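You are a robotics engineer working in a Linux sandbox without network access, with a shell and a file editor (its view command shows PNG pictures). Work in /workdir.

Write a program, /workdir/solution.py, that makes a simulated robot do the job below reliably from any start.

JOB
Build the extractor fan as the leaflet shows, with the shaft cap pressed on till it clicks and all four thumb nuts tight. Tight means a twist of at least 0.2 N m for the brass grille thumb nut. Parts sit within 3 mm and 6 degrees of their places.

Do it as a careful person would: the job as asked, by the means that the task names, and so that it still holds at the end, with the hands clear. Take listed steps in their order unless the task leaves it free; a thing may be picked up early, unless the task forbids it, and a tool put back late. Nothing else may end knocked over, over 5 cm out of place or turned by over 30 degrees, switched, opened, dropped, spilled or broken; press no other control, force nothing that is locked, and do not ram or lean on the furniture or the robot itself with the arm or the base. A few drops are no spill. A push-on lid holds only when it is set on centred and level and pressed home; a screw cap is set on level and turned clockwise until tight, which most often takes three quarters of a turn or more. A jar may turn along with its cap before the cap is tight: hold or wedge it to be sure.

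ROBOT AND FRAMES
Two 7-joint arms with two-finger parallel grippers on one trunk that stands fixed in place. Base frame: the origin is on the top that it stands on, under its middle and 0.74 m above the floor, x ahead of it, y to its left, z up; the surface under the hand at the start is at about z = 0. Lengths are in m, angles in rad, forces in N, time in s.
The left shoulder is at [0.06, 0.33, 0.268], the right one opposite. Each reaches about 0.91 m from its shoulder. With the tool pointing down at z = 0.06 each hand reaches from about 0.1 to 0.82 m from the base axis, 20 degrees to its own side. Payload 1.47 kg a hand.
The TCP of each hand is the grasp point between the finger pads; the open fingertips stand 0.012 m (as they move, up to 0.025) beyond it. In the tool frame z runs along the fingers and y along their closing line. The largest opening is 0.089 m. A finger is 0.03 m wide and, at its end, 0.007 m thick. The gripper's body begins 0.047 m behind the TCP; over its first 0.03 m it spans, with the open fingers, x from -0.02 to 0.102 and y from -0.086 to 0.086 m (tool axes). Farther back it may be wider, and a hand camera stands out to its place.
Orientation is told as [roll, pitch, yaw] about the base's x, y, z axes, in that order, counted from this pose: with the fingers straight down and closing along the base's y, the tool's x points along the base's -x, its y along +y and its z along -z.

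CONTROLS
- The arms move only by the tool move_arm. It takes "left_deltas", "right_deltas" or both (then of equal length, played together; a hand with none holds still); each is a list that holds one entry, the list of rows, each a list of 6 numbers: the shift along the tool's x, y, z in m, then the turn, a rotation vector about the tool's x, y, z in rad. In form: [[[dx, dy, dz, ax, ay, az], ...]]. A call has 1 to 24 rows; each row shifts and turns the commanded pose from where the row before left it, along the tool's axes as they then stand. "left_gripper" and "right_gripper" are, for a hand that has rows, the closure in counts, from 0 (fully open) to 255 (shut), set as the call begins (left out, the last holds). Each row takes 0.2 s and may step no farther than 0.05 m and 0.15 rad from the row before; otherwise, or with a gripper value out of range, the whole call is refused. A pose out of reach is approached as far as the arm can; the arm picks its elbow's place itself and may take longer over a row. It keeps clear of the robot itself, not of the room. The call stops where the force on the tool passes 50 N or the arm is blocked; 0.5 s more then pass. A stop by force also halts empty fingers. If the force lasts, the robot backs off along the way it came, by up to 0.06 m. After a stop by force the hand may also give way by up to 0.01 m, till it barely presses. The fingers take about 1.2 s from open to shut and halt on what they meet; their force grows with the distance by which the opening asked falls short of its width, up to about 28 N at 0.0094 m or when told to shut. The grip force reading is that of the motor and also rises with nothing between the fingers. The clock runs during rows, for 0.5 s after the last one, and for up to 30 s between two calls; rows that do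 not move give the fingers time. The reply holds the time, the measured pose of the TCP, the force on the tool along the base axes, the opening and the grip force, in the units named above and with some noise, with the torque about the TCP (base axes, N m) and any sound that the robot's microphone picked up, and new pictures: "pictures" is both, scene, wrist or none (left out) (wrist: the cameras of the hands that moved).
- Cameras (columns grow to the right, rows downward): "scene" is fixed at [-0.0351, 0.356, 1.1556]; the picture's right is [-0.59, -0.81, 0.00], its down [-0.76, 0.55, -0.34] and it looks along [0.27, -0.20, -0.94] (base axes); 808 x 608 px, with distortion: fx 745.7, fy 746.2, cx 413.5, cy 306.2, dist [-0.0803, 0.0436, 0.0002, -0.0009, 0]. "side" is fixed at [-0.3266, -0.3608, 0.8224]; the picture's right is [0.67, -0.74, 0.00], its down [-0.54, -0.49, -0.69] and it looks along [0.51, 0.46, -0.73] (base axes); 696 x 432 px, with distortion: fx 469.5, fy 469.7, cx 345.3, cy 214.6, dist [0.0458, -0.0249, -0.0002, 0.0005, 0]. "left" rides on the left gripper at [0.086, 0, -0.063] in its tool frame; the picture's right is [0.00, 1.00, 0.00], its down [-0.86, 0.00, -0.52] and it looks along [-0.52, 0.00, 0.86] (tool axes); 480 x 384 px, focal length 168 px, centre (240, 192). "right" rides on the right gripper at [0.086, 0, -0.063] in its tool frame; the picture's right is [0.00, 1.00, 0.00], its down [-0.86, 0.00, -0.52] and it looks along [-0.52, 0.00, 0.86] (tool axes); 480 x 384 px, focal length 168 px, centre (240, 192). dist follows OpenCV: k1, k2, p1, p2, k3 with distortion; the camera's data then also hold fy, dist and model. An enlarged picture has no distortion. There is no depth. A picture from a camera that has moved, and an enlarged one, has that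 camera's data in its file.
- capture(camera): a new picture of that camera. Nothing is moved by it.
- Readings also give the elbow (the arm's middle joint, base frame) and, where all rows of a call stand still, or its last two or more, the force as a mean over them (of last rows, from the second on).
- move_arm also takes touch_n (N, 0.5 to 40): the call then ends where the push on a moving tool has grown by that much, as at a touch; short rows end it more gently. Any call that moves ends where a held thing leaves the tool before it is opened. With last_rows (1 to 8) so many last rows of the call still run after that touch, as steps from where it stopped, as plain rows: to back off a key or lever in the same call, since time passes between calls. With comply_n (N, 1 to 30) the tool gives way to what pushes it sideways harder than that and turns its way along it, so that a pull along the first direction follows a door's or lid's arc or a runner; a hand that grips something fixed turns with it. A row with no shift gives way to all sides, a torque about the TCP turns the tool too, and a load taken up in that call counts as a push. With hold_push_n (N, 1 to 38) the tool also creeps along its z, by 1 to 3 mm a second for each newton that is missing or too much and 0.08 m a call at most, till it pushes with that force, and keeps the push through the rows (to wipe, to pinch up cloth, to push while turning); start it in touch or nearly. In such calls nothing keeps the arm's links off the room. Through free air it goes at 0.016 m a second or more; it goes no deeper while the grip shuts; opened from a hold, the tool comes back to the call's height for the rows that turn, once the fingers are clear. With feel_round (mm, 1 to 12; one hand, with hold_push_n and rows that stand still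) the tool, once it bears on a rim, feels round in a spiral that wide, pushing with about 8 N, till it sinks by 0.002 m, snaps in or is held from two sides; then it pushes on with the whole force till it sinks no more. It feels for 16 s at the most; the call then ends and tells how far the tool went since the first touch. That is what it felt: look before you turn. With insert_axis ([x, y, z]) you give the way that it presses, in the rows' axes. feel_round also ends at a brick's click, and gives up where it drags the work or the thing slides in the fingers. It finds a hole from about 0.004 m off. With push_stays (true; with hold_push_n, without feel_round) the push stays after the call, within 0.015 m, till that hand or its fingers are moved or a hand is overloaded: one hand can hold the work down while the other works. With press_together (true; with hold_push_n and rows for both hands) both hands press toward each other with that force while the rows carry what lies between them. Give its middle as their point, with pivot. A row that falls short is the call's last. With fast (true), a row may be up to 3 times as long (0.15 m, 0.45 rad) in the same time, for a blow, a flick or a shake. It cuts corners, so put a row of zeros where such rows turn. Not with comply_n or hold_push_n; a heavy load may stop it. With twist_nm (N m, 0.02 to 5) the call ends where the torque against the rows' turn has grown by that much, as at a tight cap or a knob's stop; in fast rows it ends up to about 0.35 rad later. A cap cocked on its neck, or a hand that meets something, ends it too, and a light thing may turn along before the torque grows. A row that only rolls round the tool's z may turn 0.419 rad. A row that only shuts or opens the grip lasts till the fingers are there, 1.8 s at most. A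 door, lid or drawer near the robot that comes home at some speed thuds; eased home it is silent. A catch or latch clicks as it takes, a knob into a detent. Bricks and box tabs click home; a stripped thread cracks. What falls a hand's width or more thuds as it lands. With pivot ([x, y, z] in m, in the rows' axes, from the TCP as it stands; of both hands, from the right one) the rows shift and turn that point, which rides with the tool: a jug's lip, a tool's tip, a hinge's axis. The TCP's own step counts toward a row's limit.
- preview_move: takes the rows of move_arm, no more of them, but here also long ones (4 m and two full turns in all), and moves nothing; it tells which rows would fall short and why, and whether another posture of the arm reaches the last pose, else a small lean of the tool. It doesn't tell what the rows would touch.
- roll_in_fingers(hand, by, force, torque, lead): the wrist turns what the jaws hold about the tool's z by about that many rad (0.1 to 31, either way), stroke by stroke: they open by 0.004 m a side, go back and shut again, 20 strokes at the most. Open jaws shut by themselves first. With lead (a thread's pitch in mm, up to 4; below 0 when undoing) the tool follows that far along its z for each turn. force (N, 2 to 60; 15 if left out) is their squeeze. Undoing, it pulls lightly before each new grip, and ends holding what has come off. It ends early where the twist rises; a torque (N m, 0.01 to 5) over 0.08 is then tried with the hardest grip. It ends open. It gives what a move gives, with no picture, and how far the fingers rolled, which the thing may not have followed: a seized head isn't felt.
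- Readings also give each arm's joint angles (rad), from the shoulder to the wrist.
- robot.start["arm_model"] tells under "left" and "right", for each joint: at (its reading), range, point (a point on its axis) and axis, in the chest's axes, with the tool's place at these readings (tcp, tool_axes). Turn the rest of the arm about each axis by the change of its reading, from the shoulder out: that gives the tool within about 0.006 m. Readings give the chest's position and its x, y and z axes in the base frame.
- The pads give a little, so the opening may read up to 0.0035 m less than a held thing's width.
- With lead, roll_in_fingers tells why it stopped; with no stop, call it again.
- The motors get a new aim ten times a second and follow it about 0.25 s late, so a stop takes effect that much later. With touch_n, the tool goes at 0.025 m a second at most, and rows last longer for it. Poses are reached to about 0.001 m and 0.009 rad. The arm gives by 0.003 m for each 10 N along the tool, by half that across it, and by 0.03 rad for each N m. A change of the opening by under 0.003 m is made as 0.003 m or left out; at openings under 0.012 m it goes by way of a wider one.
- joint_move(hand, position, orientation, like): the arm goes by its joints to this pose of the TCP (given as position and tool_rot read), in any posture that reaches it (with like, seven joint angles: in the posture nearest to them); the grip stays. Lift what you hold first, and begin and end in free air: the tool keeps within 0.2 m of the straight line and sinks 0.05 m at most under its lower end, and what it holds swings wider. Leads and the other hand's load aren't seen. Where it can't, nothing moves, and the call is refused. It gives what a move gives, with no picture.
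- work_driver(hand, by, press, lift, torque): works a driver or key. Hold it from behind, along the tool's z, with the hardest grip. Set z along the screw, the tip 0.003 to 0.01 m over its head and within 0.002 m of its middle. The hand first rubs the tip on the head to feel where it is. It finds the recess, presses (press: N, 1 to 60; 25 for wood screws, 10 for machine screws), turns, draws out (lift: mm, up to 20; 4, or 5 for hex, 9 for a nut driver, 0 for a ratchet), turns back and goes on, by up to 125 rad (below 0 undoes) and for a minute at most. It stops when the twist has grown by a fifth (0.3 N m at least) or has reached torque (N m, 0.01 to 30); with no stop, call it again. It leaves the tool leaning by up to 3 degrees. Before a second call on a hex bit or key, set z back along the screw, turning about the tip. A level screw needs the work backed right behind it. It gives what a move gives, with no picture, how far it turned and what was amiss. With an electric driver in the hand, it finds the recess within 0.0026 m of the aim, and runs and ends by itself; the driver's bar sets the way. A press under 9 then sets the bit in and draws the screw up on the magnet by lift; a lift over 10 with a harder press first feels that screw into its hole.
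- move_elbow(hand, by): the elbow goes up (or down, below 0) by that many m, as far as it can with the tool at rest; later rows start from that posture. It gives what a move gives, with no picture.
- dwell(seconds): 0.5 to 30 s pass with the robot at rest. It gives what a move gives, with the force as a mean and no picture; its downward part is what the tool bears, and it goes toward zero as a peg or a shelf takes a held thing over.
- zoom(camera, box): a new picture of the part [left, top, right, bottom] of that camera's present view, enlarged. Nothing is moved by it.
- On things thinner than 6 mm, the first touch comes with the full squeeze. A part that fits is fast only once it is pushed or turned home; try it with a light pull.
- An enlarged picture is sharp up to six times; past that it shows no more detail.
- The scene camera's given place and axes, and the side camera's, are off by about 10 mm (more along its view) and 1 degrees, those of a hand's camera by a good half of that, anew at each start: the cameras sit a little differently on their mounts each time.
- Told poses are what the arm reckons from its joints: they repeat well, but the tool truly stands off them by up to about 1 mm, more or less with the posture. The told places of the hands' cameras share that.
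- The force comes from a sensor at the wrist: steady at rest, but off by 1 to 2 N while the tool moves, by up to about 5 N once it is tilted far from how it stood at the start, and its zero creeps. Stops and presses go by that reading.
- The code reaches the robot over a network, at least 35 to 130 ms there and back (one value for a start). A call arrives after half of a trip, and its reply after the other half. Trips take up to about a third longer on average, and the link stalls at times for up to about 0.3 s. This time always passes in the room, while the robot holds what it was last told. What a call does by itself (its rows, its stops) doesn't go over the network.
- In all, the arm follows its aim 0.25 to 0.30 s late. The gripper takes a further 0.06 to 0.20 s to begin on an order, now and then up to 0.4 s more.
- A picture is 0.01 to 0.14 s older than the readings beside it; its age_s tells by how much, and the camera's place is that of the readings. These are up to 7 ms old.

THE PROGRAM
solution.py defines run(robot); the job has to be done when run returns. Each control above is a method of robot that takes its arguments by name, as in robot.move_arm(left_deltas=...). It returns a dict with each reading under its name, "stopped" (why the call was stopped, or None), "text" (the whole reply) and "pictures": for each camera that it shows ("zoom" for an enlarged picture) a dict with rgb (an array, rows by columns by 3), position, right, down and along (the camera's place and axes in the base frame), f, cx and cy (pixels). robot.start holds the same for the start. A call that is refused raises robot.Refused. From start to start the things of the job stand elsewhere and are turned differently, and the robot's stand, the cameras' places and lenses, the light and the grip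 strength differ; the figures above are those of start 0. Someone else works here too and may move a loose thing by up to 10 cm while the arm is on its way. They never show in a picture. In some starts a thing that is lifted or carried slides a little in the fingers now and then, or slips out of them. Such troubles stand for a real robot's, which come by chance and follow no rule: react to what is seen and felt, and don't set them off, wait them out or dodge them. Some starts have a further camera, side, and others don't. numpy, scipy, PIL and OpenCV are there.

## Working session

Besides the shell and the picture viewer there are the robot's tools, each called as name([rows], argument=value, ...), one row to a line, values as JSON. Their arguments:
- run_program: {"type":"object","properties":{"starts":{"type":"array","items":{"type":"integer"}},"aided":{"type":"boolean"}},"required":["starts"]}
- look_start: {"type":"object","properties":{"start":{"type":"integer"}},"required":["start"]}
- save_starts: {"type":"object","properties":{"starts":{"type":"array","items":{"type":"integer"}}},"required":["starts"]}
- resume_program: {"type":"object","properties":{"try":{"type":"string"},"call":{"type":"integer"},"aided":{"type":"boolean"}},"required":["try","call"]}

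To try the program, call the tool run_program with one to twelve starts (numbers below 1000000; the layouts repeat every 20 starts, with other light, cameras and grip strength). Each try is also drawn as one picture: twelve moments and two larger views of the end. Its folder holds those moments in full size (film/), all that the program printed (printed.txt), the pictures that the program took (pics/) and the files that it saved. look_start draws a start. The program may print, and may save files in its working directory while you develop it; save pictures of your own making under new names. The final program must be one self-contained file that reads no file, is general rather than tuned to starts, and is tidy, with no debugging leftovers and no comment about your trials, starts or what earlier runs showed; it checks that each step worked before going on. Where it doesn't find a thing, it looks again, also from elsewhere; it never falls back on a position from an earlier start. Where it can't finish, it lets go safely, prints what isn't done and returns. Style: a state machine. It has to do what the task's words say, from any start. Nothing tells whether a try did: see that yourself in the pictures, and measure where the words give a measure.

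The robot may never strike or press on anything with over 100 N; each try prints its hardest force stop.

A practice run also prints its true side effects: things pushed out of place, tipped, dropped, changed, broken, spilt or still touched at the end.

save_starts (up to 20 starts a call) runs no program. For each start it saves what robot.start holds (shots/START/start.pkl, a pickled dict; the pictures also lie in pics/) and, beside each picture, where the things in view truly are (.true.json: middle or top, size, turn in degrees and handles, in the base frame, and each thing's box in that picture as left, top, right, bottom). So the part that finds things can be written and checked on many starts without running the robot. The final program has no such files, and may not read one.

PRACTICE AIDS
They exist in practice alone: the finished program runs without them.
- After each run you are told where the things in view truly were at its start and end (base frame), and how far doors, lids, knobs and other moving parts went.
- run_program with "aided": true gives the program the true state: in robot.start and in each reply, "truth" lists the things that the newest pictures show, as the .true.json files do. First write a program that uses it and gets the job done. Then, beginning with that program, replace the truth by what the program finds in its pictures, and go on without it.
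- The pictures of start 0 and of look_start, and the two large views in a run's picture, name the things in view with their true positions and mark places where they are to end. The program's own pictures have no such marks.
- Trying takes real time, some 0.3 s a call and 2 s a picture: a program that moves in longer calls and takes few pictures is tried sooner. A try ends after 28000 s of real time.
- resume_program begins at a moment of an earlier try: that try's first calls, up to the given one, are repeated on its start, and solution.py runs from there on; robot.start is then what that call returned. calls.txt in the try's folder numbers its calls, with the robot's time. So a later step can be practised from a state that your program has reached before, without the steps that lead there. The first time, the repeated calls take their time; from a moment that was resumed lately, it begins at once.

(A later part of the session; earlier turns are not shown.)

run_program(starts=[80,81,82,84,85,86,88,89,91,92,96,97], aided=true)

```text
start 80: the program ran to its end; ended at 1658 s after 1041 calls; force stops 0; side effects: none; picture: runs/022_start80/film.png
truly, at the start (base frame, m): red draft flap middle [0.405, 0.37, 0.02], turned -90.0 degrees; fan motor middle [0.399, 0.61, 0.045], turned -29.0 degrees; yellow impeller middle [0.41, 0.06, 0.022], turned -90.0 degrees; white fan grille middle [0.38, -0.09, 0.019], turned -90.0 degrees; rubber grommet middle [0.302, 0.359, 0.015], turned -55.0 degrees; cream spacer sleeve middle [0.26, 0.44, 0.045], turned -90.0 degrees; rubber grommet middle [0.101, 0.087, 0.006], turned -125.0 degrees; cream spacer sleeve middle [0.19, 0.44, 0.045], turned -90.0 degrees; rubber grommet middle [0.461, 0.268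, 0.015], turned 124.0 degrees; cream spacer sleeve middle [0.26, -0.02, 0.045], turned -90.0 degrees; rubber grommet middle [0.148, 0.084, 0.015], turned 80.0 degrees; cream spacer sleeve middle [0.19, -0.02, 0.045], turned -90.0 degrees; green shaft cap middle [0.193, -0.29, 0.008], turned 93.0 degrees; brass grille thumb nut middle [0.048, 0.534, 0.007], turned -87.0 degrees; brass grille thumb nut middle [0.107, 0.478, 0.007], turned 152.0 degrees; brass grille thumb nut middle [0.237, -0.068, 0.016], turned -54.0 degrees
truly, at the end (base frame, m): red draft flap middle [0.281, 0.209, 0.03], turned -92.0 degrees; fan motor middle [0.279, 0.21, 0.082], turned -1.0 degrees; yellow impeller middle [0.28, 0.21, 0.1], turned -82.0 degrees; white fan grille middle [0.28, 0.211, 0.143], turned -1.0 degrees; rubber grommet middle [0.339, 0.267, 0.051], turned 9.0 degrees; cream spacer sleeve middle [0.223, 0.269, 0.097], turned -94.0 degrees; rubber grommet middle [0.222, 0.153, 0.051], turned 158.0 degrees; cream spacer sleeve middle [0.337, 0.151, 0.097], turned -93.0 degrees; rubber grommet middle [0.223, 0.269, 0.051], turned 143.0 degrees; cream spacer sleeve middle [0.339, 0.267, 0.097], turned -91.0 degrees; rubber grommet middle [0.338, 0.151, 0.051], turned 29.0 degrees; cream spacer sleeve middle [0.221, 0.153, 0.097], turned -91.0 degrees; brass grille thumb nut middle [0.223, 0.268, 0.145], turned -101.0 degrees; brass grille thumb nut middle [0.337, 0.151, 0.145], turned 135.0 degrees; brass grille thumb nut middle [0.339, 0.267, 0.145], turned -78.0 degrees; brass grille thumb nut middle [0.221, 0.152, 0.145], turned 10.0 degrees
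[205] grommet lean 0.0 off False dir 0.00 tilt 0.0>1.6 along 13 all 13
[249] nut lean 0.3 off False dir -0.27 tilt 0.0>0.0 along -6 all 7
[300] cap lean 0.3 off False dir 0.00 tilt 0.0>0.0 along 50 all 50
[503] SET_DOWN: the left arm was stopped on its way: stopped (left hand): the held thing left the tool; the commande
[1658] The fan is built.
real 4501 sim 1658.0

start 81: the program ran to its end; ended at 1847 s after 1168 calls; force stops 0; side effects: none; picture: runs/022_start81/film.png
truly, at the start (base frame, m): red draft flap middle [0.405, 0.37, 0.02], turned -90.0 degrees; fan motor middle [0.465, 0.524, 0.047], turned -105.0 degrees; yellow impeller middle [0.41, 0.06, 0.022], turned -90.0 degrees; white fan grille middle [0.389, -0.127, 0.019], turned -74.0 degrees; rubber grommet middle [0.31, 0.42, 0.015], turned 83.0 degrees; cream spacer sleeve middle [0.26, 0.44, 0.045], turned -90.0 degrees; rubber grommet middle [0.211, 0.402, 0.015], turned -69.0 degrees; cream spacer sleeve middle [0.19, 0.44, 0.045], turned -90.0 degrees; rubber grommet middle [0.271, 0.389, 0.015], turned 132.0 degrees; cream spacer sleeve middle [0.26, -0.02, 0.045], turned -90.0 degrees; rubber grommet middle [0.254, 0.014, 0.015], turned 112.0 degrees; cream spacer sleeve middle [0.19, -0.02, 0.045], turned -90.0 degrees; green shaft cap middle [0.224, -0.213, 0.008], turned -180.0 degrees; brass grille thumb nut middle [0.106, 0.579, 0.007], turned -58.0 degrees; brass grille thumb nut middle [0.131, 0.449, 0.007], turned -13.0 degrees; brass grille thumb nut middle [0.222, -0.163, 0.016], turned 133.0 degrees
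truly, at the end (base frame, m): red draft flap middle [0.281, 0.21, 0.03], turned -91.0 degrees; fan motor middle [0.28, 0.21, 0.082], turned -91.0 degrees; yellow impeller middle [0.28, 0.209, 0.1], turned -92.0 degrees; white fan grille middle [0.28, 0.21, 0.143], turned -92.0 degrees; rubber grommet middle [0.34, 0.266, 0.051], turned 86.0 degrees; cream spacer sleeve middle [0.224, 0.27, 0.097], turned -83.0 degrees; rubber grommet middle [0.224, 0.269, 0.051], turned -46.0 degrees; cream spacer sleeve middle [0.336, 0.151, 0.097], turned -94.0 degrees; rubber grommet middle [0.221, 0.153, 0.051], turned 133.0 degrees; cream spacer sleeve middle [0.339, 0.267, 0.097], turned -95.0 degrees; rubber grommet middle [0.337, 0.15, 0.051], turned 73.0 degrees; cream spacer sleeve middle [0.221, 0.154, 0.097], turned -126.0 degrees; green shaft cap middle [0.28, 0.21, 0.121], turned 148.0 degrees; brass grille thumb nut middle [0.221, 0.154, 0.145], turned -161.0 degrees; brass grille thumb nut middle [0.224, 0.27, 0.145], turned -13.0 degrees; brass grille thumb nut middle [0.34, 0.267, 0.145], turned 118.0 degrees
[246] grommet lean 0.15 off True dir 0.11 tilt 0.0>1.6 along 12 all 12
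[293] nut lean 0.3 off True dir -0.11 tilt 0.0>0.0 along 13 all 17
[337] cap lean 0.3 off True dir -0.11 tilt 0.0>0.0 along 43 all 43
[479] GRIP: the fingers met something on their way to the grommet
[508] GRIP: the fingers met something on their way to the grommet
[544] GRIP: the fingers met something on their way to the grommet
[740] GRIP: the motor does not show between the fingers
[1188] GRIP: the nut does not show between the fingers
[1847] The fan is built.
real 5357 sim 1846.6

start 82: the program ran to its end; ended at 1527 s after 959 calls; force stops 0; side effects: none; picture: runs/022_start82/film.png
truly, at the start (base frame, m): red draft flap middle [0.455, 0.22, 0.02], turned -90.0 degrees; fan motor middle [0.337, 0.449, 0.047], turned -114.0 degrees; yellow impeller middle [0.473, -0.139, 0.022], turned 97.0 degrees; white fan grille middle [0.463, -0.319, 0.019], turned -20.0 degrees; rubber grommet middle [0.326, 0.26, 0.015], turned 105.0 degrees; cream spacer sleeve middle [0.31, 0.29, 0.045], turned -90.0 degrees; rubber grommet middle [0.196, 0.267, 0.015], turned 121.0 degrees; cream spacer sleeve middle [0.24, 0.29, 0.045], turned -90.0 degrees; rubber grommet middle [0.366, -0.074, 0.015], turned 149.0 degrees; cream spacer sleeve middle [0.31, -0.17, 0.045], turned -90.0 degrees; rubber grommet middle [0.137, 0.223, 0.006], turned 113.0 degrees; cream spacer sleeve middle [0.24, -0.17, 0.045], turned -90.0 degrees; green shaft cap middle [0.293, -0.325, 0.017], turned 61.0 degrees; brass grille thumb nut middle [0.239, 0.325, 0.016], turned 176.0 degrees; brass grille thumb nut middle [0.208, 0.429, 0.016], turned 72.0 degrees; brass grille thumb nut middle [0.293, -0.286, 0.016], turned 5.0 degrees
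truly, at the end (base frame, m): red draft flap middle [0.329, 0.059, 0.03], turned -91.0 degrees; fan motor middle [0.329, 0.06, 0.082], turned -91.0 degrees; yellow impeller middle [0.329, 0.06, 0.1], turned 94.0 degrees; white fan grille middle [0.328, 0.059, 0.143], turned -1.0 degrees; rubber grommet middle [0.388, 0.117, 0.051], turned 92.0 degrees; cream spacer sleeve middle [0.388, 0.117, 0.097], turned -89.0 degrees; rubber grommet middle [0.271, 0.002, 0.051], turned 135.0 degrees; cream spacer sleeve middle [0.386, 0.001, 0.097], turned -89.0 degrees; rubber grommet middle [0.387, 0.001, 0.051], turned 8.0 degrees; cream spacer sleeve middle [0.27, 0.002, 0.097], turned -87.0 degrees; rubber grommet middle [0.272, 0.118, 0.051], turned 168.0 degrees; cream spacer sleeve middle [0.272, 0.118, 0.097], turned -88.0 degrees; green shaft cap middle [0.329, 0.06, 0.121], turned 123.0 degrees; brass grille thumb nut middle [0.272, 0.118, 0.145], turned 154.0 degrees; brass grille thumb nut middle [0.387, 0.001, 0.145], turned 57.0 degrees; brass grille thumb nut middle [0.388, 0.117, 0.145], turned -10.0 degrees
[251] grommet lean 0.3 off True dir 0.30 tilt 0.0>1.6 along 13 all 13
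[301] nut lean 0.3 off False dir 0.21 tilt 0.0>0.0 along 28 all 31
[340] cap lean 0.0 off False dir 0.00 tilt 0.0>1.6 along 11 all 11
[1527] The fan is built.
real 4331 sim 1526.6

start 84: the program ran to its end; ended at 1673 s after 1123 calls; force stops 0; side effects: pressed on wall hall side with the arm or base; picture: runs/022_start84/film.png
truly, at the start (base frame, m): red draft flap middle [0.455, 0.22, 0.02], turned -90.0 degrees; fan motor middle [0.477, 0.437, 0.047], turned -35.0 degrees; yellow impeller middle [0.46, -0.09, 0.022], turned -90.0 degrees; white fan grille middle [0.474, -0.243, 0.019], turned -93.0 degrees; rubber grommet middle [0.379, 0.22, 0.015], turned -11.0 degrees; cream spacer sleeve middle [0.31, 0.29, 0.045], turned -90.0 degrees; rubber grommet middle [0.09, 0.171, 0.006], turned -76.0 degrees; cream spacer sleeve middle [0.24, 0.29, 0.045], turned -90.0 degrees; rubber grommet middle [0.376, -0.125, 0.015], turned -157.0 degrees; cream spacer sleeve middle [0.31, -0.17, 0.045], turned -90.0 degrees; rubber grommet middle [0.141, -0.138, 0.006], turned -122.0 degrees; cream spacer sleeve middle [0.24, -0.17, 0.045], turned -90.0 degrees; green shaft cap middle [0.284, -0.373, 0.009], turned 5.0 degrees; brass grille thumb nut middle [0.31, 0.328, 0.016], turned -74.0 degrees; brass grille thumb nut middle [0.215, 0.399, 0.016], turned 96.0 degrees; brass grille thumb nut middle [0.268, -0.39, 0.007], turned -122.0 degrees
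truly, at the end (base frame, m): red draft flap middle [0.331, 0.059, 0.03], turned -91.0 degrees; fan motor middle [0.33, 0.059, 0.082], turned -1.0 degrees; yellow impeller middle [0.33, 0.059, 0.1], turned -92.0 degrees; white fan grille middle [0.331, 0.06, 0.143], turned -91.0 degrees; rubber grommet middle [0.389, 0.117, 0.051], turned -9.0 degrees; cream spacer sleeve middle [0.39, 0.118, 0.097], turned -92.0 degrees; rubber grommet middle [0.274, 0.119, 0.051], turned -69.0 degrees; cream spacer sleeve middle [0.387, 0.002, 0.097], turned -93.0 degrees; rubber grommet middle [0.272, 0.002, 0.051], turned -159.0 degrees; cream spacer sleeve middle [0.272, 0.003, 0.097], turned -94.0 degrees; rubber grommet middle [0.388, 0.001, 0.051], turned 10.0 degrees; cream spacer sleeve middle [0.273, 0.119, 0.097], turned -95.0 degrees; green shaft cap middle [0.33, 0.059, 0.121], turned 145.0 degrees; brass grille thumb nut middle [0.272, 0.003, 0.145], turned -97.0 degrees; brass grille thumb nut middle [0.388, 0.001, 0.145], turned 45.0 degrees; brass grille thumb nut middle [0.389, 0.117, 0.145], turned -142.0 degrees
[162] grommet lean 0.0 off False dir 0.00 tilt 0.0>1.6 along 11 all 11
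[211] nut lean 0.15 off True dir 0.15 tilt 0.0>0.0 along 15 all 20
[215] drag min() iterable argument is empty
[433] SET_DOWN: the right arm was stopped on its way: stopped (right hand): the arm was blocked (upper arm on someth
[436] SET_DOWN: the right arm was stopped on its way: stopped (right hand): the arm was blocked (upper arm on someth
[440] SET_DOWN: the right arm was stopped on its way: stopped (right hand): the arm was blocked (forearm on somethin
[443] SET_DOWN: the right arm was stopped on its way: stopped (right hand): the arm was blocked (forearm on somethin
[779] CHECK: the cap is not in its place
[993] CHECK: the sleeve sits askew
[1673] The fan is built.
real 4932 sim 1673.0

start 85: the program ran to its end; ended at 1426 s after 923 calls; force stops 0; side effects: none; picture: runs/022_start85/film.png
truly, at the start (base frame, m): red draft flap middle [0.455, 0.27, 0.02], turned -90.0 degrees; fan motor middle [0.537, 0.415, 0.045], turned 17.0 degrees; yellow impeller middle [0.46, -0.04, 0.022], turned -90.0 degrees; white fan grille middle [0.507, -0.199, 0.019], turned -84.0 degrees; rubber grommet middle [0.498, 0.193, 0.015], turned 139.0 degrees; cream spacer sleeve middle [0.31, 0.34, 0.045], turned -90.0 degrees; rubber grommet middle [0.182, 0.251, 0.006], turned -15.0 degrees; cream spacer sleeve middle [0.24, 0.34, 0.045], turned -90.0 degrees; rubber grommet middle [0.342, -0.055, 0.015], turned -70.0 degrees; cream spacer sleeve middle [0.31, -0.12, 0.045], turned -90.0 degrees; rubber grommet middle [0.249, -0.079, 0.015], turned 40.0 degrees; cream spacer sleeve middle [0.24, -0.12, 0.045], turned -90.0 degrees; green shaft cap middle [0.316, -0.33, 0.008], turned 20.0 degrees; brass grille thumb nut middle [0.169, 0.338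, 0.007], turned -174.0 degrees; brass grille thumb nut middle [0.312, 0.514, 0.007], turned 149.0 degrees; brass grille thumb nut middle [0.318, -0.262, 0.016], turned 119.0 degrees
truly, at the end (base frame, m): red draft flap middle [0.331, 0.109, 0.03], turned -91.0 degrees; fan motor middle [0.329, 0.11, 0.082], turned 0.0 degrees; yellow impeller middle [0.329, 0.109, 0.1], turned -82.0 degrees; white fan grille middle [0.329, 0.11, 0.143], turned -90.0 degrees; rubber grommet middle [0.387, 0.167, 0.051], turned 143.0 degrees; cream spacer sleeve middle [0.272, 0.052, 0.097], turned -67.0 degrees; rubber grommet middle [0.271, 0.168, 0.051], turned 48.0 degrees; cream spacer sleeve middle [0.388, 0.052, 0.097], turned -89.0 degrees; rubber grommet middle [0.388, 0.051, 0.051], turned -82.0 degrees; cream spacer sleeve middle [0.387, 0.168, 0.097], turned -89.0 degrees; rubber grommet middle [0.272, 0.051, 0.051], turned 13.0 degrees; cream spacer sleeve middle [0.271, 0.168, 0.097], turned -89.0 degrees; green shaft cap middle [0.329, 0.11, 0.121], turned 22.0 degrees; brass grille thumb nut middle [0.388, 0.052, 0.145], turned 140.0 degrees; brass grille thumb nut middle [0.272, 0.052, 0.145], turned 143.0 degrees; brass grille thumb nut middle [0.388, 0.168, 0.145], turned 91.0 degrees
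[190] grommet lean 0.3 off True dir -0.21 tilt 0.0>1.6 along 12 all 12
[235] nut lean 0.5 off False dir -0.34 tilt 0.0>0.0 along 180 all 229
[278] cap lean 0.5 off True dir 0.34 tilt 0.0>0.0 along 49 all 49
[1426] The fan is built.
real 4579 sim 1426.3

start 86: the program ran to its end; ended at 1728 s after 1102 calls; force stops 0; side effects: none; picture: runs/022_start86/film.png
truly, at the start (base frame, m): red draft flap middle [0.405, 0.27, 0.02], turned -90.0 degrees; fan motor middle [0.447, 0.445, 0.047], turned -121.0 degrees; yellow impeller middle [0.41, -0.04, 0.022], turned -90.0 degrees; white fan grille middle [0.431, -0.192, 0.019], turned 89.0 degrees; rubber grommet middle [0.312, 0.287, 0.015], turned 163.0 degrees; cream spacer sleeve middle [0.26, 0.34, 0.045], turned -90.0 degrees; rubber grommet middle [0.048, 0.229, 0.006], turned -38.0 degrees; cream spacer sleeve middle [0.19, 0.34, 0.045], turned -90.0 degrees; rubber grommet middle [0.33, -0.092, 0.015], turned 93.0 degrees; cream spacer sleeve middle [0.26, -0.12, 0.045], turned -90.0 degrees; rubber grommet middle [0.146, -0.033, 0.015], turned -14.0 degrees; cream spacer sleeve middle [0.19, -0.12, 0.045], turned -90.0 degrees; green shaft cap middle [0.266, -0.321, 0.009], turned -1.0 degrees; brass grille thumb nut middle [0.229, 0.458, 0.016], turned -118.0 degrees; brass grille thumb nut middle [0.18, 0.481, 0.016], turned 21.0 degrees; brass grille thumb nut middle [0.26, -0.2, 0.016], turned -90.0 degrees
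truly, at the end (base frame, m): red draft flap middle [0.28, 0.109, 0.03], turned -92.0 degrees; fan motor middle [0.279, 0.109, 0.082], turned -91.0 degrees; yellow impeller middle [0.279, 0.109, 0.1], turned -92.0 degrees; white fan grille middle [0.279, 0.109, 0.143], turned 89.0 degrees; rubber grommet middle [0.339, 0.165, 0.051], turned 149.0 degrees; cream spacer sleeve middle [0.22, 0.052, 0.097], turned -87.0 degrees; rubber grommet middle [0.337, 0.05, 0.051], turned -24.0 degrees; cream spacer sleeve middle [0.337, 0.05, 0.097], turned -91.0 degrees; rubber grommet middle [0.223, 0.168, 0.051], turned 4.0 degrees; cream spacer sleeve middle [0.339, 0.165, 0.097], turned -88.0 degrees; rubber grommet middle [0.221, 0.052, 0.051], turned -19.0 degrees; cream spacer sleeve middle [0.223, 0.169, 0.097], turned -178.0 degrees; green shaft cap middle [0.279, 0.109, 0.121], turned 85.0 degrees; brass grille thumb nut middle [0.221, 0.052, 0.145], turned -136.0 degrees; brass grille thumb nut middle [0.223, 0.168, 0.145], turned -1.0 degrees; brass grille thumb nut middle [0.339, 0.166, 0.145], turned -107.0 degrees
[200] grommet lean 0.3 off True dir -0.11 tilt 0.0>0.0 along 1 all 3
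[255] nut lean 0.15 off True dir -0.00 tilt 0.0>0.0 along 49 all 49
[276] cap lean 0.0 off False dir 0.00 tilt 1.6>0.0 along 21 all 21
[764] CHECK: the cap is not in its place
[1728] The fan is built.
real 5041 sim 1728.3

start 88: the program ran to its end; ended at 1884 s after 1203 calls; force stops 0; side effects: none; picture: runs/022_start88/film.png
truly, at the start (base frame, m): red draft flap middle [0.405, 0.27, 0.02], turned -90.0 degrees; fan motor middle [0.421, 0.461, 0.047], turned -25.0 degrees; yellow impeller middle [0.41, -0.04, 0.022], turned -90.0 degrees; white fan grille middle [0.456, -0.22, 0.019], turned 142.0 degrees; rubber grommet middle [0.448, 0.088, 0.015], turned -144.0 degrees; cream spacer sleeve middle [0.26, 0.34, 0.045], turned -90.0 degrees; rubber grommet middle [0.11, 0.215, 0.006], turned 54.0 degrees; cream spacer sleeve middle [0.19, 0.34, 0.045], turned -90.0 degrees; rubber grommet middle [0.338, -0.047, 0.015], turned -87.0 degrees; cream spacer sleeve middle [0.26, -0.12, 0.045], turned -90.0 degrees; rubber grommet middle [0.136, 0.252, 0.009], turned -95.0 degrees; cream spacer sleeve middle [0.19, -0.12, 0.045], turned -90.0 degrees; green shaft cap middle [0.267, -0.317, 0.008], turned 11.0 degrees; brass grille thumb nut middle [0.179, 0.477, 0.016], turned -97.0 degrees; brass grille thumb nut middle [0.105, 0.456, 0.007], turned 110.0 degrees; brass grille thumb nut middle [0.229, -0.155, 0.016], turned 85.0 degrees
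truly, at the end (base frame, m): red draft flap middle [0.281, 0.11, 0.03], turned -91.0 degrees; fan motor middle [0.281, 0.111, 0.082], turned 0.0 degrees; yellow impeller middle [0.281, 0.111, 0.1], turned -91.0 degrees; white fan grille middle [0.281, 0.111, 0.143], turned 180.0 degrees; rubber grommet middle [0.339, 0.167, 0.051], turned -161.0 degrees; cream spacer sleeve middle [0.223, 0.169, 0.097], turned -87.0 degrees; rubber grommet middle [0.223, 0.169, 0.051], turned -44.0 degrees; cream spacer sleeve middle [0.338, 0.051, 0.097], turned -89.0 degrees; rubber grommet middle [0.223, 0.053, 0.051], turned -86.0 degrees; cream spacer sleeve middle [0.339, 0.168, 0.097], turned -91.0 degrees; rubber grommet middle [0.339, 0.051, 0.051], turned -31.0 degrees; cream spacer sleeve middle [0.223, 0.053, 0.097], turned -90.0 degrees; green shaft cap middle [0.281, 0.111, 0.121], turned 11.0 degrees; brass grille thumb nut middle [0.338, 0.051, 0.145], turned -154.0 degrees; brass grille thumb nut middle [0.223, 0.168, 0.145], turned 124.0 degrees; brass grille thumb nut middle [0.339, 0.167, 0.145], turned 68.0 degrees
[212] grommet lean 0.3 off True dir -0.21 tilt 0.7>1.6 along 9 all 10
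[266] nut lean 0.3 off True dir 0.21 tilt 0.0>1.6 along 23 all 24
[316] cap lean 0.3 off False dir -0.11 tilt 0.0>0.0 along 49 all 49
[1884] The fan is built.
real 5228 sim 1884.0

start 89: the program ran to its end; ended at 1509 s after 1030 calls; force stops 0; side effects: none; picture: runs/022_start89/film.png
truly, at the start (base frame, m): red draft flap middle [0.377, 0.33, 0.02], turned -176.0 degrees; fan motor middle [0.391, 0.47, 0.047], turned 97.0 degrees; yellow impeller middle [0.41, -0.04, 0.022], turned -90.0 degrees; white fan grille middle [0.415, -0.229, 0.019], turned 123.0 degrees; rubber grommet middle [0.464, 0.172, 0.015], turned 177.0 degrees; cream spacer sleeve middle [0.26, 0.34, 0.045], turned -90.0 degrees; rubber grommet middle [0.227, 0.26, 0.015], turned 18.0 degrees; cream spacer sleeve middle [0.19, 0.34, 0.045], turned -90.0 degrees; rubber grommet middle [0.435, 0.057, 0.015], turned 100.0 degrees; cream spacer sleeve middle [0.26, -0.12, 0.045], turned -90.0 degrees; rubber grommet middle [0.1, -0.069, 0.006], turned 27.0 degrees; cream spacer sleeve middle [0.19, -0.12, 0.045], turned -90.0 degrees; green shaft cap middle [0.244, -0.37, 0.008], turned 173.0 degrees; brass grille thumb nut middle [0.199, 0.468, 0.016], turned 107.0 degrees; brass grille thumb nut middle [0.254, 0.435, 0.016], turned 87.0 degrees; brass grille thumb nut middle [0.249, -0.289, 0.012], turned 22.0 degrees
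truly, at the end (base frame, m): red draft flap middle [0.28, 0.11, 0.03], turned 90.0 degrees; fan motor middle [0.281, 0.111, 0.082], turned 90.0 degrees; yellow impeller middle [0.281, 0.11, 0.1], turned -81.0 degrees; white fan grille middle [0.28, 0.11, 0.143], turned 89.0 degrees; rubber grommet middle [0.338, 0.052, 0.051], turned 131.0 degrees; cream spacer sleeve middle [0.223, 0.168, 0.097], turned -34.0 degrees; rubber grommet middle [0.223, 0.168, 0.051], turned -5.0 degrees; cream spacer sleeve middle [0.338, 0.051, 0.097], turned -87.0 degrees; rubber grommet middle [0.339, 0.167, 0.051], turned 109.0 degrees; cream spacer sleeve middle [0.339, 0.167, 0.097], turned -89.0 degrees; rubber grommet middle [0.223, 0.052, 0.051], turned 17.0 degrees; cream spacer sleeve middle [0.222, 0.052, 0.097], turned -87.0 degrees; green shaft cap middle [0.281, 0.111, 0.121], turned 171.0 degrees; brass grille thumb nut middle [0.222, 0.052, 0.145], turned 94.0 degrees; brass grille thumb nut middle [0.339, 0.167, 0.145], turned 69.0 degrees; brass grille thumb nut middle [0.223, 0.168, 0.145], turned -29.0 degrees
[209] grommet lean 0.15 off False dir 0.15 tilt 0.0>1.6 along 13 all 14
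[261] nut lean 0.5 off False dir -0.00 tilt 1.0>0.0 along -1 all 9
[303] cap lean 0.3 off False dir 0.27 tilt 0.0>0.0 along 49 all 49
[1509] The fan is built.
real 4529 sim 1508.7

start 91: the program ran to its end; ended at 1433 s after 922 calls; force stops 0; side effects: none; picture: runs/022_start91/film.png
truly, at the start (base frame, m): red draft flap middle [0.405, 0.17, 0.02], turned -90.0 degrees; fan motor middle [0.446, 0.318, 0.047], turned 180.0 degrees; yellow impeller middle [0.41, -0.14, 0.022], turned -90.0 degrees; white fan grille middle [0.42, -0.346, 0.019], turned 104.0 degrees; rubber grommet middle [0.334, 0.158, 0.015], turned -164.0 degrees; cream spacer sleeve middle [0.26, 0.24, 0.045], turned -90.0 degrees; rubber grommet middle [0.055, 0.16, 0.006], turned -172.0 degrees; cream spacer sleeve middle [0.19, 0.24, 0.045], turned -90.0 degrees; rubber grommet middle [0.304, -0.201, 0.015], turned 123.0 degrees; cream spacer sleeve middle [0.26, -0.22, 0.045], turned -90.0 degrees; rubber grommet middle [0.232, -0.125, 0.015], turned -47.0 degrees; cream spacer sleeve middle [0.19, -0.22, 0.045], turned -90.0 degrees; green shaft cap middle [0.267, -0.393, 0.008], turned 173.0 degrees; brass grille thumb nut middle [0.196, 0.408, 0.011], turned 62.0 degrees; brass grille thumb nut middle [0.101, 0.239, 0.007], turned 93.0 degrees; brass grille thumb nut middle [0.255, -0.338, 0.016], turned -10.0 degrees
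truly, at the end (base frame, m): red draft flap middle [0.28, 0.009, 0.03], turned -91.0 degrees; fan motor middle [0.282, 0.009, 0.082], turned 180.0 degrees; yellow impeller middle [0.282, 0.009, 0.1], turned -82.0 degrees; white fan grille middle [0.28, 0.01, 0.143], turned 90.0 degrees; rubber grommet middle [0.223, -0.049, 0.051], turned -175.0 degrees; cream spacer sleeve middle [0.223, -0.049, 0.097], turned -85.0 degrees; rubber grommet middle [0.224, 0.067, 0.051], turned -173.0 degrees; cream spacer sleeve middle [0.339, -0.048, 0.097], turned -87.0 degrees; rubber grommet middle [0.339, 0.067, 0.051], turned 100.0 degrees; cream spacer sleeve middle [0.339, 0.067, 0.097], turned -91.0 degrees; rubber grommet middle [0.339, -0.049, 0.051], turned -158.0 degrees; cream spacer sleeve middle [0.224, 0.067, 0.097], turned -83.0 degrees; green shaft cap middle [0.282, 0.009, 0.121], turned 171.0 degrees; brass grille thumb nut middle [0.223, -0.049, 0.145], turned 55.0 degrees; brass grille thumb nut middle [0.339, -0.049, 0.145], turned 35.0 degrees; brass grille thumb nut middle [0.339, 0.067, 0.145], turned -4.0 degrees
[193] grommet lean 0.3 off True dir 0.11 tilt 0.0>1.6 along 15 all 15
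[249] nut lean 0.15 off False dir 0.00 tilt 0.9>1.0 along 8 all 8
[300] cap lean 0.3 off False dir 0.00 tilt 0.0>0.0 along 48 all 48
[1433] The fan is built.
real 4370 sim 1433.0

start 92: the program ran to its end; ended at 1574 s after 1007 calls; force stops 0; side effects: none; picture: runs/022_start92/film.png
truly, at the start (base frame, m): red draft flap middle [0.455, 0.32, 0.02], turned -90.0 degrees; fan motor middle [0.521, 0.504, 0.047], turned -2.0 degrees; yellow impeller middle [0.46, 0.01, 0.022], turned -90.0 degrees; white fan grille middle [0.459, -0.164, 0.019], turned -72.0 degrees; rubber grommet middle [0.374, 0.324, 0.015], turned -94.0 degrees; cream spacer sleeve middle [0.31, 0.39, 0.045], turned -90.0 degrees; rubber grommet middle [0.226, 0.291, 0.015], turned 125.0 degrees; cream spacer sleeve middle [0.24, 0.39, 0.045], turned -90.0 degrees; rubber grommet middle [0.323, -0.027, 0.015], turned -13.0 degrees; cream spacer sleeve middle [0.31, -0.07, 0.045], turned -90.0 degrees; rubber grommet middle [0.101, 0.031, 0.006], turned 91.0 degrees; cream spacer sleeve middle [0.24, -0.07, 0.045], turned -90.0 degrees; green shaft cap middle [0.298, -0.211, 0.017], turned -171.0 degrees; brass grille thumb nut middle [0.186, 0.511, 0.009], turned -24.0 degrees; brass grille thumb nut middle [0.3, -0.124, 0.016], turned 31.0 degrees; brass grille thumb nut middle [0.251, -0.206, 0.016], turned -113.0 degrees
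truly, at the end (base frame, m): red draft flap middle [0.332, 0.161, 0.03], turned -91.0 degrees; fan motor middle [0.331, 0.161, 0.082], turned -1.0 degrees; yellow impeller middle [0.331, 0.161, 0.1], turned -92.0 degrees; white fan grille middle [0.33, 0.161, 0.143], turned -91.0 degrees; rubber grommet middle [0.388, 0.101, 0.051], turned -123.0 degrees; cream spacer sleeve middle [0.274, 0.22, 0.097], turned -149.0 degrees; rubber grommet middle [0.272, 0.104, 0.051], turned 128.0 degrees; cream spacer sleeve middle [0.387, 0.101, 0.097], turned -89.0 degrees; rubber grommet middle [0.39, 0.217, 0.051], turned -32.0 degrees; cream spacer sleeve middle [0.39, 0.217, 0.097], turned -86.0 degrees; rubber grommet middle [0.274, 0.219, 0.051], turned 89.0 degrees; cream spacer sleeve middle [0.272, 0.104, 0.097], turned -83.0 degrees; green shaft cap middle [0.331, 0.161, 0.121], turned 179.0 degrees; brass grille thumb nut middle [0.388, 0.101, 0.145], turned -29.0 degrees; brass grille thumb nut middle [0.274, 0.22, 0.145], turned -40.0 degrees; brass grille thumb nut middle [0.39, 0.217, 0.145], turned 9.0 degrees
[203] grommet lean 0.3 off True dir 0.21 tilt 0.0>1.6 along 15 all 15
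[238] nut lean 0.3 off False dir 0.21 tilt 0.3>0.3 along -1 all 1
[258] cap lean 0.0 off True dir 0.00 tilt 0.0>1.6 along 16 all 16
[1574] The fan is built.
real 4801 sim 1574.2

start 96: the program ran to its end; ended at 1493 s after 1007 calls; force stops 1, the hardest at 50 N; side effects: none; picture: runs/022_start96/film.png
truly, at the start (base frame, m): red draft flap middle [0.455, 0.32, 0.02], turned -90.0 degrees; fan motor middle [0.534, 0.495, 0.045], turned 131.0 degrees; yellow impeller middle [0.46, 0.01, 0.022], turned -90.0 degrees; white fan grille middle [0.427, -0.176, 0.019], turned -93.0 degrees; rubber grommet middle [0.382, 0.331, 0.015], turned -67.0 degrees; cream spacer sleeve middle [0.31, 0.39, 0.045], turned -90.0 degrees; rubber grommet middle [0.172, 0.04, 0.006], turned 156.0 degrees; cream spacer sleeve middle [0.24, 0.39, 0.045], turned -90.0 degrees; rubber grommet middle [0.315, -0.039, 0.015], turned 71.0 degrees; cream spacer sleeve middle [0.31, -0.07, 0.045], turned -90.0 degrees; rubber grommet middle [0.287, -0.007, 0.015], turned 11.0 degrees; cream spacer sleeve middle [0.24, -0.07, 0.045], turned -90.0 degrees; green shaft cap middle [0.224, -0.318, 0.008], turned -98.0 degrees; brass grille thumb nut middle [0.311, 0.439, 0.016], turned 105.0 degrees; brass grille thumb nut middle [0.224, 0.548, 0.016], turned 26.0 degrees; brass grille thumb nut middle [0.301, -0.197, 0.016], turned 138.0 degrees
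truly, at the end (base frame, m): red draft flap middle [0.332, 0.16, 0.03], turned -91.0 degrees; fan motor middle [0.331, 0.16, 0.082], turned 89.0 degrees; yellow impeller middle [0.331, 0.159, 0.1], turned -82.0 degrees; white fan grille middle [0.332, 0.161, 0.143], turned -1.0 degrees; rubber grommet middle [0.39, 0.217, 0.051], turned -68.0 degrees; cream spacer sleeve middle [0.272, 0.103, 0.097], turned -92.0 degrees; rubber grommet middle [0.272, 0.103, 0.051], turned 135.0 degrees; cream spacer sleeve middle [0.388, 0.102, 0.097], turned -94.0 degrees; rubber grommet middle [0.274, 0.219, 0.051], turned 53.0 degrees; cream spacer sleeve middle [0.39, 0.217, 0.097], turned -91.0 degrees; rubber grommet middle [0.389, 0.101, 0.051], turned -19.0 degrees; cream spacer sleeve middle [0.274, 0.22, 0.097], turned -121.0 degrees; green shaft cap middle [0.331, 0.16, 0.121], turned -112.0 degrees; brass grille thumb nut middle [0.272, 0.103, 0.145], turned 92.0 degrees; brass grille thumb nut middle [0.274, 0.219, 0.145], turned -27.0 degrees; brass grille thumb nut middle [0.39, 0.217, 0.145], turned 123.0 degrees
[232] grommet lean 0.5 off True dir -0.34 tilt 0.0>0.0 along 1 all 2
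[269] nut lean 0.3 off True dir 0.11 tilt 1.6>0.0 along 2 all 5
[313] cap lean 0.3 off False dir 0.11 tilt 0.0>0.0 along 2 all 2
[1493] The fan is built.
real 5018 sim 1492.7

start 97: the program ran to its end; ended at 1411 s after 949 calls; force stops 1, the hardest at 50 N; side effects: none; picture: runs/022_start97/film.png
truly, at the start (base frame, m): red draft flap middle [0.405, 0.32, 0.02], turned -90.0 degrees; fan motor middle [0.378, 0.569, 0.043], turned 155.0 degrees; yellow impeller middle [0.41, 0.01, 0.022], turned -90.0 degrees; white fan grille middle [0.424, -0.145, 0.019], turned 175.0 degrees; rubber grommet middle [0.429, 0.095, 0.015], turned 159.0 degrees; cream spacer sleeve middle [0.26, 0.39, 0.045], turned -90.0 degrees; rubber grommet middle [0.167, 0.315, 0.015], turned -20.0 degrees; cream spacer sleeve middle [0.19, 0.39, 0.045], turned -90.0 degrees; rubber grommet middle [0.301, 0.341, 0.015], turned -166.0 degrees; cream spacer sleeve middle [0.26, -0.07, 0.045], turned -90.0 degrees; rubber grommet middle [0.097, 0.016, 0.006], turned 138.0 degrees; cream spacer sleeve middle [0.19, -0.07, 0.045], turned -90.0 degrees; green shaft cap middle [0.238, -0.131, 0.017], turned 2.0 degrees; brass grille thumb nut middle [0.198, 0.534, 0.016], turned -153.0 degrees; brass grille thumb nut middle [0.147, 0.407, 0.016], turned -12.0 degrees; brass grille thumb nut middle [0.239, -0.284, 0.007], turned 66.0 degrees
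truly, at the end (base frame, m): red draft flap middle [0.281, 0.159, 0.03], turned -92.0 degrees; fan motor middle [0.281, 0.159, 0.082], turned 179.0 degrees; yellow impeller middle [0.281, 0.159, 0.1], turned -91.0 degrees; white fan grille middle [0.281, 0.159, 0.143], turned 179.0 degrees; rubber grommet middle [0.337, 0.1, 0.051], turned 156.0 degrees; cream spacer sleeve middle [0.223, 0.219, 0.097], turned -122.0 degrees; rubber grommet middle [0.224, 0.218, 0.051], turned 36.0 degrees; cream spacer sleeve middle [0.337, 0.101, 0.097], turned -89.0 degrees; rubber grommet middle [0.339, 0.216, 0.051], turned -152.0 degrees; cream spacer sleeve middle [0.339, 0.217, 0.097], turned -91.0 degrees; rubber grommet middle [0.222, 0.102, 0.051], turned 170.0 degrees; cream spacer sleeve middle [0.221, 0.102, 0.097], turned -102.0 degrees; green shaft cap middle [0.281, 0.159, 0.121], turned 12.0 degrees; brass grille thumb nut middle [0.339, 0.217, 0.145], turned 179.0 degrees; brass grille thumb nut middle [0.337, 0.101, 0.145], turned -24.0 degrees; brass grille thumb nut middle [0.221, 0.103, 0.145], turned 79.0 degrees
[237] grommet lean 0.5 off False dir 0.34 tilt 0.0>1.6 along 35 all 36
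[260] nut lean 0.15 off False dir 0.06 tilt 0.0>0.8 along 43 all 44
[302] cap lean 0.3 off False dir 0.21 tilt 0.0>0.0 along 4 all 4
[1411] The fan is built.
real 4256 sim 1410.9
```

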